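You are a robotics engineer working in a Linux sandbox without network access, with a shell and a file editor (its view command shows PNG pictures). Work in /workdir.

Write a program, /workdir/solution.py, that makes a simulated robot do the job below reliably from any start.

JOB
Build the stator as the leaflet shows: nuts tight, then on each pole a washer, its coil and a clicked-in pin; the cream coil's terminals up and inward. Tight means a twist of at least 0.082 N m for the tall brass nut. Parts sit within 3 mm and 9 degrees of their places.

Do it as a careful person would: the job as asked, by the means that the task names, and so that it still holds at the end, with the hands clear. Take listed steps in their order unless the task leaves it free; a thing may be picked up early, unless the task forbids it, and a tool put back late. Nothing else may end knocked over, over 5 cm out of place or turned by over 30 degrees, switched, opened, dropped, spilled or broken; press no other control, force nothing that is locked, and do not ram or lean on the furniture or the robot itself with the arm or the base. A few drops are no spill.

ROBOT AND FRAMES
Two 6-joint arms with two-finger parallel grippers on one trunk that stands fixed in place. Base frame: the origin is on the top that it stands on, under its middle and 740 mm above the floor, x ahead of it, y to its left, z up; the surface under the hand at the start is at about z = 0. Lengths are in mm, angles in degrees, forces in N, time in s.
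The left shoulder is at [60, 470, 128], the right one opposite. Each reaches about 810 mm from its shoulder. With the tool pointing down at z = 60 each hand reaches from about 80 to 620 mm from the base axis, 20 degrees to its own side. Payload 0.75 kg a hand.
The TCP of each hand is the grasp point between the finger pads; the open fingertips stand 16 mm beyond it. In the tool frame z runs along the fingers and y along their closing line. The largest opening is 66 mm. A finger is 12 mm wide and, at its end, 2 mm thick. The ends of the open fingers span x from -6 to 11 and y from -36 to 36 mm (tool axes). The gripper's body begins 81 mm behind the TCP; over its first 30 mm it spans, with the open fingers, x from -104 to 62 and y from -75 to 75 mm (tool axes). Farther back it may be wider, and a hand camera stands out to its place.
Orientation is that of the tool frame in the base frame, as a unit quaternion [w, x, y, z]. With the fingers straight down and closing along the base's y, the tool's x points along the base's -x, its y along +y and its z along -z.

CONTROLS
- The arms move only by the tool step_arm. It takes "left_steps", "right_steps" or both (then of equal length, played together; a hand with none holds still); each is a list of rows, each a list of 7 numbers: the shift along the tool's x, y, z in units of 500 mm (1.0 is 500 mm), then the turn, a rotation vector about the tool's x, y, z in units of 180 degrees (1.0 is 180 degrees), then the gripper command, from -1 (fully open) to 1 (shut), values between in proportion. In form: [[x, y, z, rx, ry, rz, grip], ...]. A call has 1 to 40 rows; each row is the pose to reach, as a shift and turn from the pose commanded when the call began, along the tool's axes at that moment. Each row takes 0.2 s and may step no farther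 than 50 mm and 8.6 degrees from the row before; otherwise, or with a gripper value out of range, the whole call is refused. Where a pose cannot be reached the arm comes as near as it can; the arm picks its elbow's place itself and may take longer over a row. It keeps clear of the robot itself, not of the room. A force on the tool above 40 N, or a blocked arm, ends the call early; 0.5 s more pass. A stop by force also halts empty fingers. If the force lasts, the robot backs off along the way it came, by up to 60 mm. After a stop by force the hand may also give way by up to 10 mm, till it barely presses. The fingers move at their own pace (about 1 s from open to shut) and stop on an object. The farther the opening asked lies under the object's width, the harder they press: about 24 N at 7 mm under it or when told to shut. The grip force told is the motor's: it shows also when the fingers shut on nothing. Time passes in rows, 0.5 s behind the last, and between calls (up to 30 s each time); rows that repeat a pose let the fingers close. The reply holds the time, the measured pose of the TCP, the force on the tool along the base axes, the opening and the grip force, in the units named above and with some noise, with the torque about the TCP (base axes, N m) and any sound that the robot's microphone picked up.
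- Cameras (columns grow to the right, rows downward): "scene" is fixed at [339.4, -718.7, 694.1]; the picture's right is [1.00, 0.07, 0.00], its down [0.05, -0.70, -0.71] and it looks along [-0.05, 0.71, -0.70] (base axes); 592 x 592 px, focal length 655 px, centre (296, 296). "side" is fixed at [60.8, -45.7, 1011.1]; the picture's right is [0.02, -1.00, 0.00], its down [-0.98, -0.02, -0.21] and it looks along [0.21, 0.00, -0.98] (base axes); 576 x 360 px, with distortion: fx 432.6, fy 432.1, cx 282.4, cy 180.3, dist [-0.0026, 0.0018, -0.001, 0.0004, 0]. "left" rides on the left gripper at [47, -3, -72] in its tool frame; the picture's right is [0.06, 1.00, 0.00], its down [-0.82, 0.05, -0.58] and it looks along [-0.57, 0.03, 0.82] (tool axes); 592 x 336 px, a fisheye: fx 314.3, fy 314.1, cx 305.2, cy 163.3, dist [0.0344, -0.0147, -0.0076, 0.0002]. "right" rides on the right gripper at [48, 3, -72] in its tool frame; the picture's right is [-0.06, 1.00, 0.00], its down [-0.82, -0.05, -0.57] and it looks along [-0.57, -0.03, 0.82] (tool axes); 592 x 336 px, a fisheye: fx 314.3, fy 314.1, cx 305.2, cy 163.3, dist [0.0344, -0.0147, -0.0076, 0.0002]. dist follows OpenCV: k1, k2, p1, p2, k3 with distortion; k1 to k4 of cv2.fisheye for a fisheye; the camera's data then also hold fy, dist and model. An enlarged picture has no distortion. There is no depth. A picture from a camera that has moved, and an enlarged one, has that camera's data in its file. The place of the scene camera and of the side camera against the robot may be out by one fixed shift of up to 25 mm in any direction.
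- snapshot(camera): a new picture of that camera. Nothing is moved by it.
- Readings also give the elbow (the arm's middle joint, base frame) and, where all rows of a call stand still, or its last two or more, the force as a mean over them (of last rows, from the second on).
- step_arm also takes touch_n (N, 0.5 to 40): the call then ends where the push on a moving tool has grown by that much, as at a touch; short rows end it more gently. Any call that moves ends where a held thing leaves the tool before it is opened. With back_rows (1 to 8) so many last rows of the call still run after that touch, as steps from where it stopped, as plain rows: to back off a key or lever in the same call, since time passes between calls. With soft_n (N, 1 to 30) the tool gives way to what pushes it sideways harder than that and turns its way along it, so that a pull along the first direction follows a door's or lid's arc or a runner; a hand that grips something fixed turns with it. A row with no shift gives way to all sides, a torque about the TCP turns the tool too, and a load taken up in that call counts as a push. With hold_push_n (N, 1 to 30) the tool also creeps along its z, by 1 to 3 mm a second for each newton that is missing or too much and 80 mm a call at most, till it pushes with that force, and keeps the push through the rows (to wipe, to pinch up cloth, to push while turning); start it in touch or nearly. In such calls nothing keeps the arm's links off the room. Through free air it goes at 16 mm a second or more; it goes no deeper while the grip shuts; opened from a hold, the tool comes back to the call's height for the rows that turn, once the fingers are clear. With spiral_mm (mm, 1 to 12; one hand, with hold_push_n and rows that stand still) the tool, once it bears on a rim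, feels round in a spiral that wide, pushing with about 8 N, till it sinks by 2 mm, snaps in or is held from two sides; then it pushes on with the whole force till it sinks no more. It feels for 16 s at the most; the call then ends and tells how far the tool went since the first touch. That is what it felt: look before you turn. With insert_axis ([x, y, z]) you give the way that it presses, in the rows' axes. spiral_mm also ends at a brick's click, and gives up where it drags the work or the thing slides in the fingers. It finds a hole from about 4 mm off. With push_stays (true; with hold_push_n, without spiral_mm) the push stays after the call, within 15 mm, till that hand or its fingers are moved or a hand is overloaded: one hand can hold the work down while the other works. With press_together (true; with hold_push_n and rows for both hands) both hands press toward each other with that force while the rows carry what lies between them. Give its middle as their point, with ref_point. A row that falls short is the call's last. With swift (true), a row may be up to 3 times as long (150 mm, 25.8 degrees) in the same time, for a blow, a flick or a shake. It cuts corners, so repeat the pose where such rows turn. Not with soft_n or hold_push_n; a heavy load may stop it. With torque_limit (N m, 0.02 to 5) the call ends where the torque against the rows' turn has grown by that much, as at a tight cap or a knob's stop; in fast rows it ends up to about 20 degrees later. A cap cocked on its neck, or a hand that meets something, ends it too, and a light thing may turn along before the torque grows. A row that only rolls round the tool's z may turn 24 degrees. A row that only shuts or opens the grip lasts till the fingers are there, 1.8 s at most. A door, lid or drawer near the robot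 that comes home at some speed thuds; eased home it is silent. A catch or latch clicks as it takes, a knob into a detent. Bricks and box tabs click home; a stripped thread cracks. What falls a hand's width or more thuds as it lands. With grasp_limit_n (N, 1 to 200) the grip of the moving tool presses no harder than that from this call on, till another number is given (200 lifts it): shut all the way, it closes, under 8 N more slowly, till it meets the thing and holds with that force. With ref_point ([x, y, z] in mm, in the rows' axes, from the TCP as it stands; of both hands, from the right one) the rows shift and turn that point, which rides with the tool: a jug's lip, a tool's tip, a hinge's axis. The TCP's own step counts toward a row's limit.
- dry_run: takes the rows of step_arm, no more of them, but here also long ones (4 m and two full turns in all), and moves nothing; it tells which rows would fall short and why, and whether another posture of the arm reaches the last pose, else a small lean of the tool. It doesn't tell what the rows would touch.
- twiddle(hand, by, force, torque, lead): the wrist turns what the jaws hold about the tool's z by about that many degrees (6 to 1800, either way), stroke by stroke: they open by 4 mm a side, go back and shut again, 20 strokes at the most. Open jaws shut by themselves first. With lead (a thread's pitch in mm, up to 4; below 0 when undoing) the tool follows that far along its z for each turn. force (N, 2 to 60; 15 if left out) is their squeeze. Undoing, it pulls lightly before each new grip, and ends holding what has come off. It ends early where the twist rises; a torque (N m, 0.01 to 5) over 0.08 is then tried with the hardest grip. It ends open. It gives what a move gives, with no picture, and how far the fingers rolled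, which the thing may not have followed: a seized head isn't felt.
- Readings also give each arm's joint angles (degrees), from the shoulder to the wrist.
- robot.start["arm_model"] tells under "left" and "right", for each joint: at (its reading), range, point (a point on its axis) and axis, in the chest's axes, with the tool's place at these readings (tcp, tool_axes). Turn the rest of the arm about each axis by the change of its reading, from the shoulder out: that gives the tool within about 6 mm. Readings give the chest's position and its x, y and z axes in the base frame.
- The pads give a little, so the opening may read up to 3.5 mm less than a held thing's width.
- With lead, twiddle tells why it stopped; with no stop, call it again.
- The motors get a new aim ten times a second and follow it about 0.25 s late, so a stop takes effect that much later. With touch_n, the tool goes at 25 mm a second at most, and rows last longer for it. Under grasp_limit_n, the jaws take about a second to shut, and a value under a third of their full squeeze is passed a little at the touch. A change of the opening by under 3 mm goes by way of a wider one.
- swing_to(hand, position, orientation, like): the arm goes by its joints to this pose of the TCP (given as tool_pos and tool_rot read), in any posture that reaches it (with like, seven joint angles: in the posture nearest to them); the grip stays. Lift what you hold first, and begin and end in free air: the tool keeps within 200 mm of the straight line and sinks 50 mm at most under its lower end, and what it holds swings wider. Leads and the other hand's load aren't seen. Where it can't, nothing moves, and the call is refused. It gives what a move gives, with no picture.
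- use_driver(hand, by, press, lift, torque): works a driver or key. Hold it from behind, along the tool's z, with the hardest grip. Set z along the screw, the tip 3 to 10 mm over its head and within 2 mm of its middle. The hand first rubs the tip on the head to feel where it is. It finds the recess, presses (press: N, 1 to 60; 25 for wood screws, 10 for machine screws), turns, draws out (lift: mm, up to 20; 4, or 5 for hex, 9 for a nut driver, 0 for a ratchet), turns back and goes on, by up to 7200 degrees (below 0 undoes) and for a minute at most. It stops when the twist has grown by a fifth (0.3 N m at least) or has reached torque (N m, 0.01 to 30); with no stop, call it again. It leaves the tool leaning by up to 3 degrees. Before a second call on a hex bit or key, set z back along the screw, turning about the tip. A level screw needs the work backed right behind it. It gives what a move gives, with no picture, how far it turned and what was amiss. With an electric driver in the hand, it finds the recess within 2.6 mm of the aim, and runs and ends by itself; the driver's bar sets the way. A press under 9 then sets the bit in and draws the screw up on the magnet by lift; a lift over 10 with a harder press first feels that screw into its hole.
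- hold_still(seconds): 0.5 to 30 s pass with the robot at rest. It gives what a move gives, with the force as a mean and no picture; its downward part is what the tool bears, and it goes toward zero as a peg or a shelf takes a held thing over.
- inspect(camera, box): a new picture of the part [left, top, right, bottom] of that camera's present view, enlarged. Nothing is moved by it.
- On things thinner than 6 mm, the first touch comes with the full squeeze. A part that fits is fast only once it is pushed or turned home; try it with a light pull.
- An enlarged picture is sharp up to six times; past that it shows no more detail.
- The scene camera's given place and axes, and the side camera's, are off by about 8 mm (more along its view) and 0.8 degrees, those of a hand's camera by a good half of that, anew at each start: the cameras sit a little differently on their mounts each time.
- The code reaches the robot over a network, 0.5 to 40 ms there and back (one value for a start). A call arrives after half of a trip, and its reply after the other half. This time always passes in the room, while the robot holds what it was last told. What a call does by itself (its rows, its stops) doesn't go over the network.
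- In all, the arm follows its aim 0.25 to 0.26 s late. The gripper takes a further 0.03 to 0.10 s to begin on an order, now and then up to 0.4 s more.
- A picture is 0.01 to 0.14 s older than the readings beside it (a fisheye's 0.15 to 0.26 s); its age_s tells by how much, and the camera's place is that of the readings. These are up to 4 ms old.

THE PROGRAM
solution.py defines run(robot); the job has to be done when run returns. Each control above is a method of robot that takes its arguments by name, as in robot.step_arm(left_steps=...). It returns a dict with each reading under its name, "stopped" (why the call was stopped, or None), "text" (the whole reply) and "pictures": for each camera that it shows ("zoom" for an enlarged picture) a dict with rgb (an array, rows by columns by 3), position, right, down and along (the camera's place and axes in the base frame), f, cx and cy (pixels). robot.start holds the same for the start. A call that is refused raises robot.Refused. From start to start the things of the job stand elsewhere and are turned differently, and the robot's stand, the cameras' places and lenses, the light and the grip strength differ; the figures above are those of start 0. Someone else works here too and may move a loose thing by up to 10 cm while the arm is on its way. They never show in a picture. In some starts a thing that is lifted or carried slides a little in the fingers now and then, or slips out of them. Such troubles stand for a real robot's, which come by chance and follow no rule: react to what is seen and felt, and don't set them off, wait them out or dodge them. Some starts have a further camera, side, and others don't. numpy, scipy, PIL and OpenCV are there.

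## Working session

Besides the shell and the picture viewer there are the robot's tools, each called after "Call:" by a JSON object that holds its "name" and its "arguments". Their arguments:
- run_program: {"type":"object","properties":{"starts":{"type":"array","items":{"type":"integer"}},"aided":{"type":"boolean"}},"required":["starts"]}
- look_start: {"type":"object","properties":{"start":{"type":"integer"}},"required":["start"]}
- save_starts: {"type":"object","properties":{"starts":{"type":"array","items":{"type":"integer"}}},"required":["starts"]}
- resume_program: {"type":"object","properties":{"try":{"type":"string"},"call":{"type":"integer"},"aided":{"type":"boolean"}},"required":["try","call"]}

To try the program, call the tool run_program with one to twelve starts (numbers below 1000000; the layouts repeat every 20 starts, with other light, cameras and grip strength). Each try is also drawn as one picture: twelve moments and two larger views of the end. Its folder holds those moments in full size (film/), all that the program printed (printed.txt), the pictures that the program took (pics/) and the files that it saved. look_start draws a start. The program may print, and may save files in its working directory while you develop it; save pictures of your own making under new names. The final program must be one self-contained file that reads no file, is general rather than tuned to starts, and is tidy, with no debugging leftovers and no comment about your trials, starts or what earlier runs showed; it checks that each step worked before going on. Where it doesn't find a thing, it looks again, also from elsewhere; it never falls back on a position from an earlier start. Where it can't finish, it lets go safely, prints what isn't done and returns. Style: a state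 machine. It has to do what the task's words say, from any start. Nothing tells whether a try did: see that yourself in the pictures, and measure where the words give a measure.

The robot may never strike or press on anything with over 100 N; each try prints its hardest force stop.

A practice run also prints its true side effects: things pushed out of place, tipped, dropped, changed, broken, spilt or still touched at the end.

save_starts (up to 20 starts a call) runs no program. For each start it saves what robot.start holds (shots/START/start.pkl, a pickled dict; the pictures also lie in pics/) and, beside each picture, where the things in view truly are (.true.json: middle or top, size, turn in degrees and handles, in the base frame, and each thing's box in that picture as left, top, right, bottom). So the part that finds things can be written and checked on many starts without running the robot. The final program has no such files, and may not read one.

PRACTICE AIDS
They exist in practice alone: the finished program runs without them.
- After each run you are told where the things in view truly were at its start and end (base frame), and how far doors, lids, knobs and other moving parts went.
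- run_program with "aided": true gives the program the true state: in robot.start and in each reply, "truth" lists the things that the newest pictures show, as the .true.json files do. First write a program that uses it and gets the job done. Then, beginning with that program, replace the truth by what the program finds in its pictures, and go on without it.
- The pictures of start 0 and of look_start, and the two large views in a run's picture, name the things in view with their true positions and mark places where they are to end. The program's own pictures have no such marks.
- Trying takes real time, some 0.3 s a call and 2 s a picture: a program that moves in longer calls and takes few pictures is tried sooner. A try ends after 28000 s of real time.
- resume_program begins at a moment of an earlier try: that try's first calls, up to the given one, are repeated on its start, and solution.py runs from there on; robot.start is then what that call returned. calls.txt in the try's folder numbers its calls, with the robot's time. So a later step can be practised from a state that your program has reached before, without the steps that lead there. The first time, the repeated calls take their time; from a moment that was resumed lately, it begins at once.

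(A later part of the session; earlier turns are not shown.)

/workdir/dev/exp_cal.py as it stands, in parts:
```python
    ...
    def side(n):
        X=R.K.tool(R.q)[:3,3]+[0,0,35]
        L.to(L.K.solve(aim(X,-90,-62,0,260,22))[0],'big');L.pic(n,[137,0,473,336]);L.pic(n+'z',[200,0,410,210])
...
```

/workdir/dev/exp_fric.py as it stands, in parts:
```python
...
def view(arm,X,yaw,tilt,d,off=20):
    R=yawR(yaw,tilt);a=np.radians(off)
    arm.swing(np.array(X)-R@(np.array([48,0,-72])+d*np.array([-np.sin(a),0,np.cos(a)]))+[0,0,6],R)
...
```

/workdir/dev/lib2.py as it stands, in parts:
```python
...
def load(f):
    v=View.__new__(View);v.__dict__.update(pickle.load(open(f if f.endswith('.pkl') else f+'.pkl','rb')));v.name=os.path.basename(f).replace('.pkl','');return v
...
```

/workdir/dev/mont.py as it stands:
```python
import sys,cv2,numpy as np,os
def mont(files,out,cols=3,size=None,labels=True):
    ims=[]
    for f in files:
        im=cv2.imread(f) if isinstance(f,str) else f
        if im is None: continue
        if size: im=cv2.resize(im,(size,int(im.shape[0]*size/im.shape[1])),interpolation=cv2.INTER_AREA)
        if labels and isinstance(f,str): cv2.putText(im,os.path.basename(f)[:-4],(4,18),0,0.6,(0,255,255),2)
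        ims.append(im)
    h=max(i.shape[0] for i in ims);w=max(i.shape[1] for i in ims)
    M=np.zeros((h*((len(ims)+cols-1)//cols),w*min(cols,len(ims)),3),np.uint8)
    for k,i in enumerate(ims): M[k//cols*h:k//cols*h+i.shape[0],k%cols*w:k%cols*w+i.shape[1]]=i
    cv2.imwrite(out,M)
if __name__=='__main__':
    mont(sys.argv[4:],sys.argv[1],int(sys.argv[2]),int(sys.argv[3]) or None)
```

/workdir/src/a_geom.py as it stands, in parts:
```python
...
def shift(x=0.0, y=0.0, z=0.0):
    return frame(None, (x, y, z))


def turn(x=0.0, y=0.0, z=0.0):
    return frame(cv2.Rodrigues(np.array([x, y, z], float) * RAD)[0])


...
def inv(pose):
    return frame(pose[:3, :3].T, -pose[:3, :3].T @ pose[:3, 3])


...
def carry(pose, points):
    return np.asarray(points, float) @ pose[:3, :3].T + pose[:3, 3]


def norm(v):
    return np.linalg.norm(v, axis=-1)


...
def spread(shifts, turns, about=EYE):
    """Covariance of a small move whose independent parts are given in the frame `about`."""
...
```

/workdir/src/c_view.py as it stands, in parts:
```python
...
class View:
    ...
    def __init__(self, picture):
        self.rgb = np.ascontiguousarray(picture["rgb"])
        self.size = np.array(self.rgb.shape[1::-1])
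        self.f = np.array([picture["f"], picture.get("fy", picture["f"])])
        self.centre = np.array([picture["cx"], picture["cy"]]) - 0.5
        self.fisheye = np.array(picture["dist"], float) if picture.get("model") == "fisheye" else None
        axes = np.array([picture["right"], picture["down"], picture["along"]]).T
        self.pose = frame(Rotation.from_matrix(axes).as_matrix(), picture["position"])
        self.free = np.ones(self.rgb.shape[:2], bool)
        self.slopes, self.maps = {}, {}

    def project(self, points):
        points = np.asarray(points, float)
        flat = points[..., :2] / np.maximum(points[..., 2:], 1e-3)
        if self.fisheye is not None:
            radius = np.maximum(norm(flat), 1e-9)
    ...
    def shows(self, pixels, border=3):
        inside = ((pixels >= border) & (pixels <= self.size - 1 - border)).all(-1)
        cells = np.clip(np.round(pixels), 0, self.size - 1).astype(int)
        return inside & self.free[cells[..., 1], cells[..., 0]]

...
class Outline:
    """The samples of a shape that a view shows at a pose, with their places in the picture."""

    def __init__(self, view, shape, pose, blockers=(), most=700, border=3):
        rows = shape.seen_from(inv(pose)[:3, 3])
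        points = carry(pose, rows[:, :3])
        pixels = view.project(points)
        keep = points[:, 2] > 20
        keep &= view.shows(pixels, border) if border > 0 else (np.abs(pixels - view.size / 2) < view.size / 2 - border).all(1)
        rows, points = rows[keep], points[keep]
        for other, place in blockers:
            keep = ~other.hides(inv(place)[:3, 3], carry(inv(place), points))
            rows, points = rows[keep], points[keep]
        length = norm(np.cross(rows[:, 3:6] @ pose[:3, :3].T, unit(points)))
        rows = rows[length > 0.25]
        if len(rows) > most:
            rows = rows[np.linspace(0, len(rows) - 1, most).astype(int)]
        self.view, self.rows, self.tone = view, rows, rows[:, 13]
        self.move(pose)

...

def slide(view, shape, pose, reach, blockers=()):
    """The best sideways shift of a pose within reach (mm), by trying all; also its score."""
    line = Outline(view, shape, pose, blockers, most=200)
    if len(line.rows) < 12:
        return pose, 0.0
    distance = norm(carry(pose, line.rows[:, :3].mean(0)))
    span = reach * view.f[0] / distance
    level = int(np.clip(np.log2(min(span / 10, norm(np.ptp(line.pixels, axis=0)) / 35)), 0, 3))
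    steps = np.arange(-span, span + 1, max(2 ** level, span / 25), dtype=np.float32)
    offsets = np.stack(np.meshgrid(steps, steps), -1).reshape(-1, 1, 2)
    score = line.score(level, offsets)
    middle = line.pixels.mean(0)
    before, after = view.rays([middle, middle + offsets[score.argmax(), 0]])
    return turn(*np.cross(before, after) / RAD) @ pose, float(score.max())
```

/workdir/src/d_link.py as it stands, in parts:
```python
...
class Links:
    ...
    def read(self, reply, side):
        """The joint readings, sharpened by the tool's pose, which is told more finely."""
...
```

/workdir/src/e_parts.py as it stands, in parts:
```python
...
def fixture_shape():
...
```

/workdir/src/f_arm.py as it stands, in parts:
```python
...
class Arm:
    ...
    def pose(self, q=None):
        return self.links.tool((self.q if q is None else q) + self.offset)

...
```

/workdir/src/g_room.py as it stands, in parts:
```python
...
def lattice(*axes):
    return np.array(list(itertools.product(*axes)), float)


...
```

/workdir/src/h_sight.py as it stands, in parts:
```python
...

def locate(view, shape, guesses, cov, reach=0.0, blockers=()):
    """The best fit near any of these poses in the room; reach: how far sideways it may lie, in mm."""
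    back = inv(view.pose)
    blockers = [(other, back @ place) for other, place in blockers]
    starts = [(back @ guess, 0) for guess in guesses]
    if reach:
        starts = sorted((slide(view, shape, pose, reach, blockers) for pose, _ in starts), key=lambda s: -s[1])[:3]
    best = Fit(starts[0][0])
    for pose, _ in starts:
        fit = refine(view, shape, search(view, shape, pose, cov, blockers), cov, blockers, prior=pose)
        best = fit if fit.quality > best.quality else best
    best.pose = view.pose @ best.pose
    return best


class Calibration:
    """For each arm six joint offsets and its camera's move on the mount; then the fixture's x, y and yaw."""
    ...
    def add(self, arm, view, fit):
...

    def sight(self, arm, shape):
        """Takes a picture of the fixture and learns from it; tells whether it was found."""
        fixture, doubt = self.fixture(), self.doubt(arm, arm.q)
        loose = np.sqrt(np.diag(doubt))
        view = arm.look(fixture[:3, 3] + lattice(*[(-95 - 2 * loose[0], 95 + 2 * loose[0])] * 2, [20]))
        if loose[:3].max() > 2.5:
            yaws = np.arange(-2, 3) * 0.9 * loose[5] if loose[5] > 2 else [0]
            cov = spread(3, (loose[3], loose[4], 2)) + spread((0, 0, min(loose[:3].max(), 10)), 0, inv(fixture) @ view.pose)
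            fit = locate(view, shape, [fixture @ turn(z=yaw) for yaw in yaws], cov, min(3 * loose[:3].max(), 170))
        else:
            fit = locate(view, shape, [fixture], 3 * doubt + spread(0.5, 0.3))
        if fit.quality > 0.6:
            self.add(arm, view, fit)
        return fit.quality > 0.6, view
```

View /tmp/m.png

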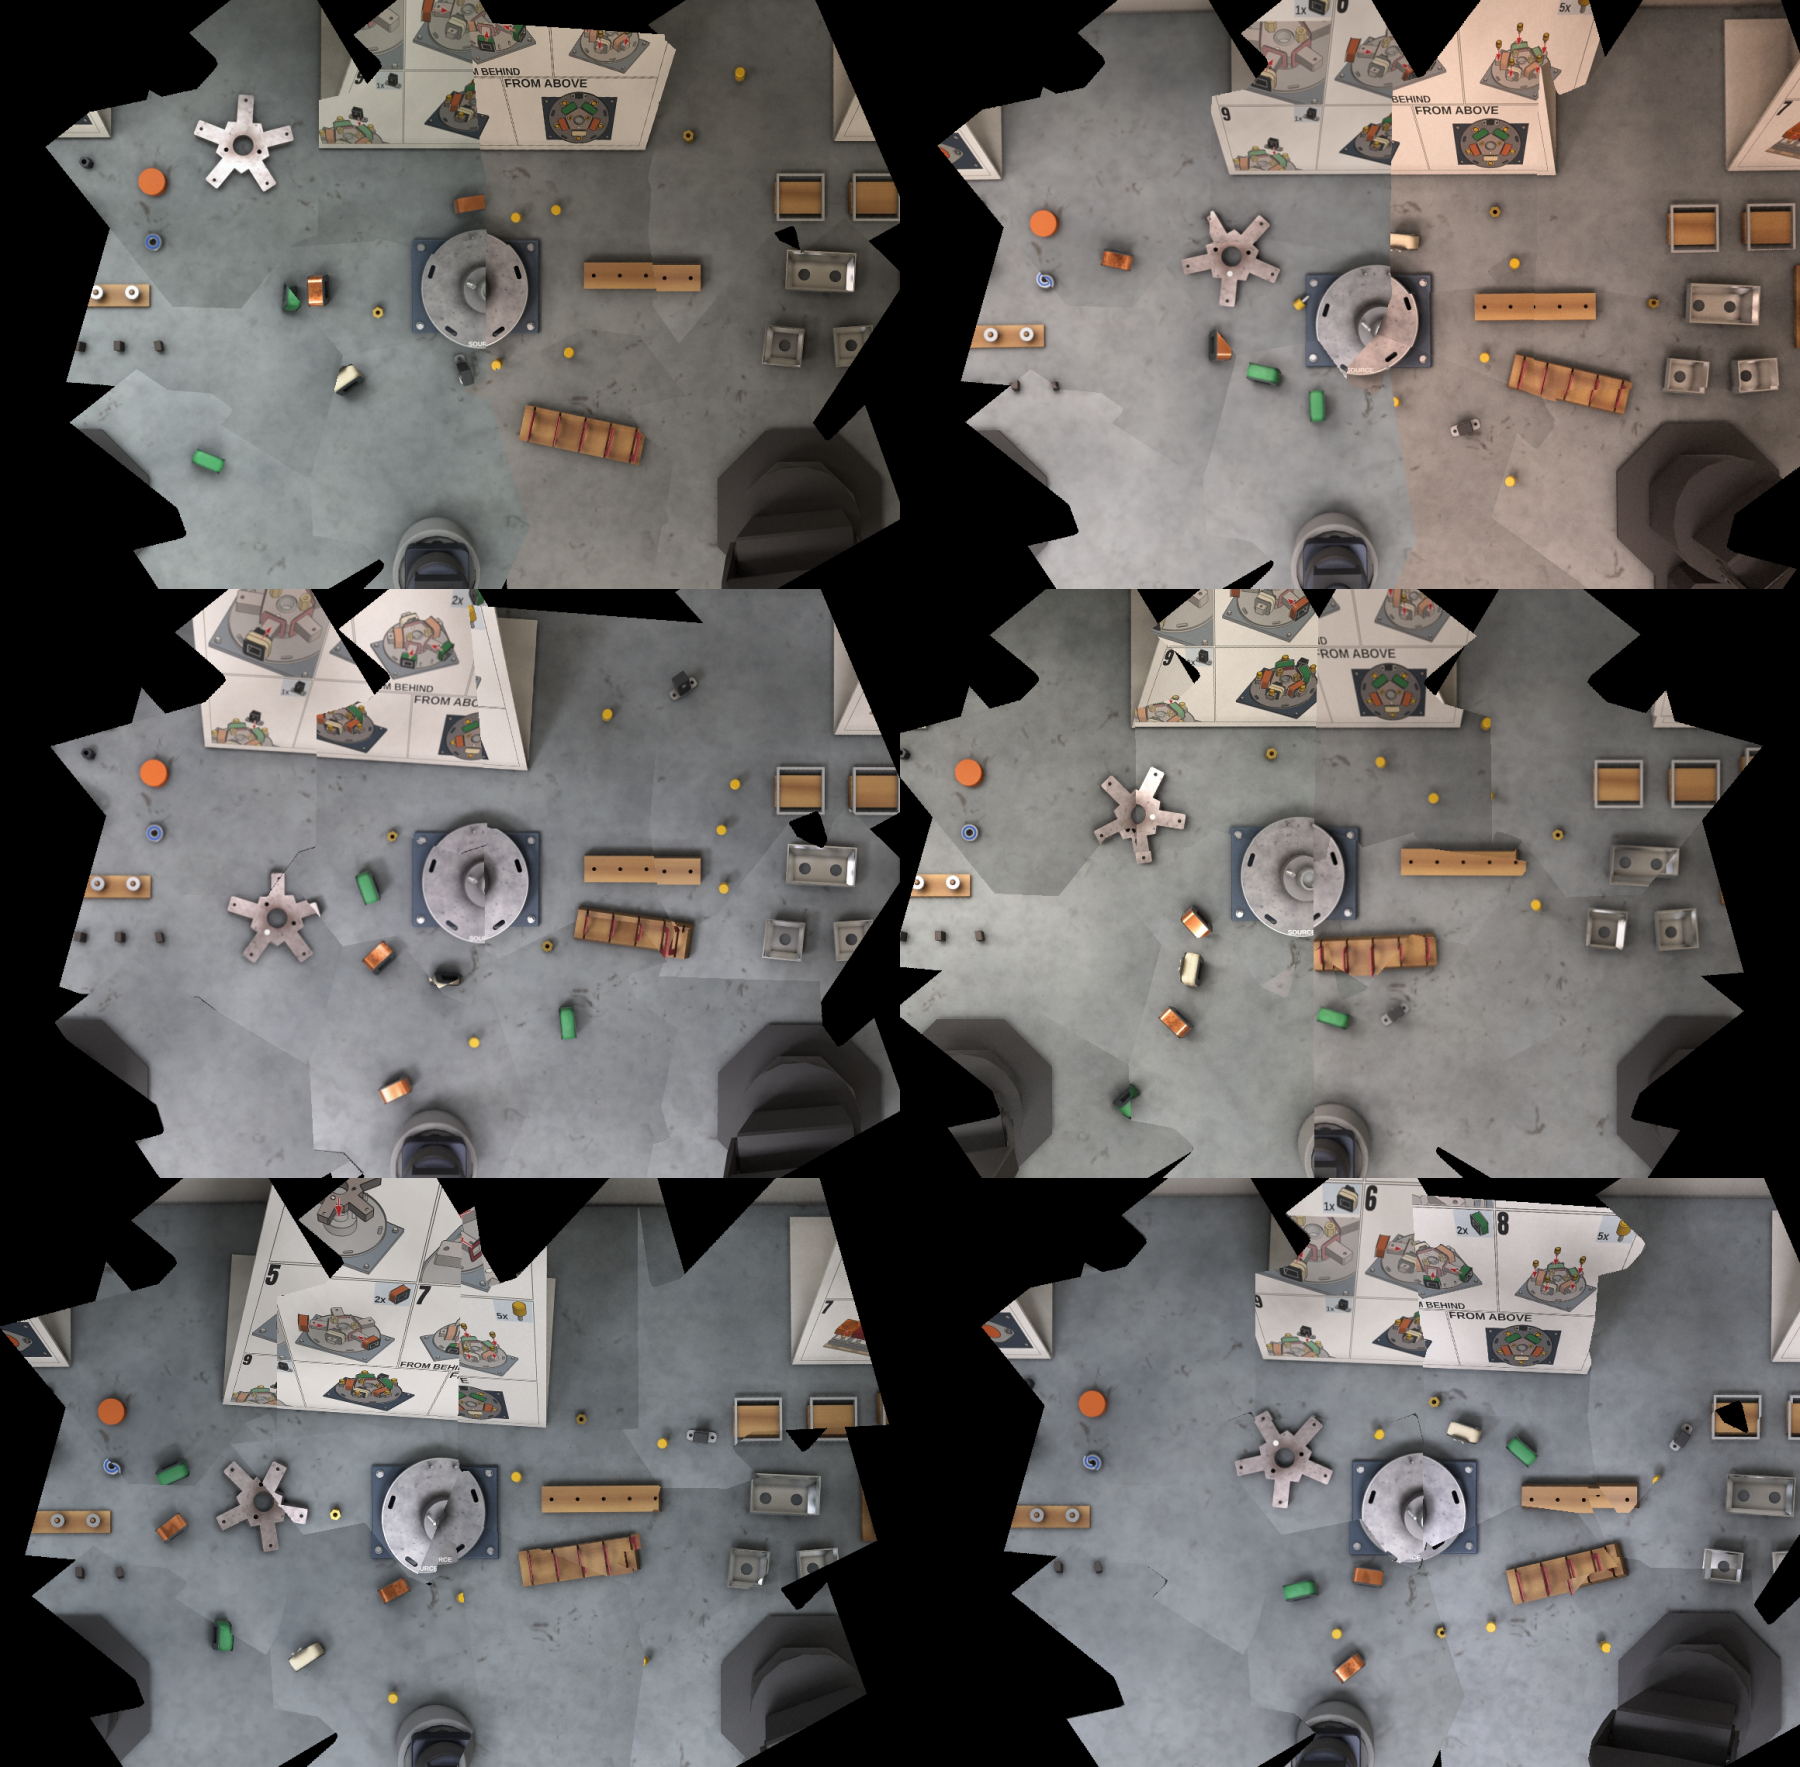

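```bash
cd /workdir; cp -r src src_old; python3 - <<'E'
import re
p='src/c_view.py';s=open(p).read()
s=s.replace('''        self.free = np.ones(self.rgb.shape[:2], bool)
        self.slopes, self.maps = {}, {}
''','''        self.free = np.ones(self.rgb.shape[:2], bool)
        self.slopes, self.maps = {}, {}

    def pixels(self, points):
        """Where points of the room lie in the picture."""
        return self.project(carry(inv(self.pose), points))
''')
s=s.replace('''blockers=(), most=700, border=3):''','''blockers=(), most=700):''')
s=s.replace('''        pixels = view.project(points)
        keep = points[:, 2] > 20
        keep &= view.shows(pixels, border) if border > 0 else (np.abs(pixels - view.size / 2) < view.size / 2 - border).all(1)
''','''        keep = (points[:, 2] > 20) & view.shows(view.project(points))
        self.share = keep.sum() / max(len(keep), 1)
''')
i=s.index('def slide(')
s=s[:i]+'''def slide(view, shape, pose, reach, blockers=()):
    """The best level shift of a pose within reach (mm), by trying all; also its score."""
    line = Outline(view, shape, pose, blockers, most=200)
    if len(line.rows) < 12:
        return pose, 0.0
    ways = view.pose[:2, :3]
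    scale = view.f[0] / norm(carry(pose, line.rows[:, :3].mean(0)))
    level = int(np.clip(np.log2(min(reach * scale / 8, norm(np.ptp(line.pixels, axis=0)) / 35)), 0, 3))
    steps = np.linspace(-reach, reach, 2 * min(int(reach * scale / 2 ** level) + 1, 22) + 1)
    moves = np.stack(np.meshgrid(steps, steps), -1).reshape(-1, 2) @ ways
    change = line.change[..., :3].reshape(-1, 3).astype(np.float32)
    score = line.score(level, ((moves @ pose[:3, :3]).astype(np.float32) @ change.T).reshape(len(moves), -1, 2))
    return shift(*moves[score.argmax()]) @ pose, float(score.max()) * min(1.0, 0.3 + line.share)


'''
open(p,'w').write(s)
p='src/h_sight.py';s=open(p).read()
i=s.index('    def sight(')
s=s[:i]+'''    def sight(self, arm, view):
        """Looks for the fixture in a picture and learns from it; tells whether it was found."""
        fixture, doubt = self.fixture(), self.doubt(arm, view.q)
        loose = np.sqrt(np.diag(doubt))
        reach = 3 * loose[:3].max()
        if reach > 7.5:
            places = (-80, 0, 80) if reach > 55 else [0]
            yaws = np.arange(-2, 3) * 0.7 * loose[5] if loose[5] > 2 else [0]
            guesses = [shift(x, y) @ fixture @ turn(z=yaw) for x, y, yaw in lattice(places, places, yaws)]
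            cov = spread(3, (loose[3], loose[4], 2)) + spread((0, 0, min(reach / 3, 10)), 0, inv(fixture) @ view.pose)
            fit = locate(view, FIXTURE, guesses, cov, min(reach, 50), tries=5)
        else:
            fit = locate(view, FIXTURE, [fixture], 3 * doubt + spread(0.5, 0.3))
        found = fit.quality > 0.6 and fit.count > 250
        if found:
            self.add(arm, view, fit)
        return found


'''
s=s.replace("reach=0.0, blockers=()):","reach=0.0, blockers=(), tries=3):").replace("key=lambda s: -s[1])[:3]","key=lambda s: -s[1])[:tries]")
open(p,'w').write(s)
p='src/e_parts.py';s=open(p).read()
s=s.rstrip()+"\n\n\nFIXTURE = fixture_shape()\n\n\n"
open(p,'w').write(s)
E
cat > dev/w1.py <<'E'
exec(open('/workdir/dev/lib2.py').read())
class R: pass
def arms_of(s):
    r=R();r.start=pickle.load(open(f'shots/{s%20}/start.pkl','rb'));return [Arm(r,x) for x in ('right','left')]
if __name__=='__main__':
  for s in range(10):
    arms=arms_of(s);cal=Calibration(arms,(320,-20));o=[];t0=time.time()
    for a in arms:
        for k in range(5):
            v=load(f'runs/023_start{s}/cal_{a.side[0]}{k}');v.pose=a.pose(v.q)@a.mount if False else v.pose
            # the zoom's own pose is that of the hand camera
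            v.pose=a.pose(v.q)@a.mount
            o.append(int(cal.sight(a,v)))
    print(s,o,cal.values[24:],'%.1f'%(time.time()-t0))
E
python3 dev/w1.py
```

```text
0 [1, 1, 1, 1, 1, 1, 1, 1, 1, 1] [347.22 -50.14  -0.15] 3.7
1 [1, 1, 1, 1, 1, 1, 1, 1, 1, 1] [351.88 -52.12  -0.04] 3.7
2 [1, 1, 1, 1, 1, 1, 1, 1, 1, 1] [307.37 -44.07   0.76] 3.7
3 [1, 1, 1, 1, 1, 1, 1, 1, 1, 1] [346.17 -52.43  -0.18] 3.8
4 [1, 1, 1, 1, 1, 1, 1, 1, 1, 1] [347.5  -53.54  -0.56] 3.7
5 [1, 1, 1, 1, 1, 1, 1, 1, 1, 1] [354.18  51.89   0.02] 3.7
6 [1, 1, 1, 1, 1, 1, 1, 1, 1, 1] [289.95  -0.7    0.27] 3.7
7 [1, 1, 1, 1, 1, 1, 1, 1, 1, 1] [ 294.28 -101.87   -0.29] 3.6
8 [1, 1, 1, 1, 1, 1, 1, 1, 1, 1] [ 347.42 -151.5    -0.25] 3.5
9 [1, 1, 1, 1, 1, 1, 1, 1, 1, 1] [348.64  50.1   -0.09] 3.6
```

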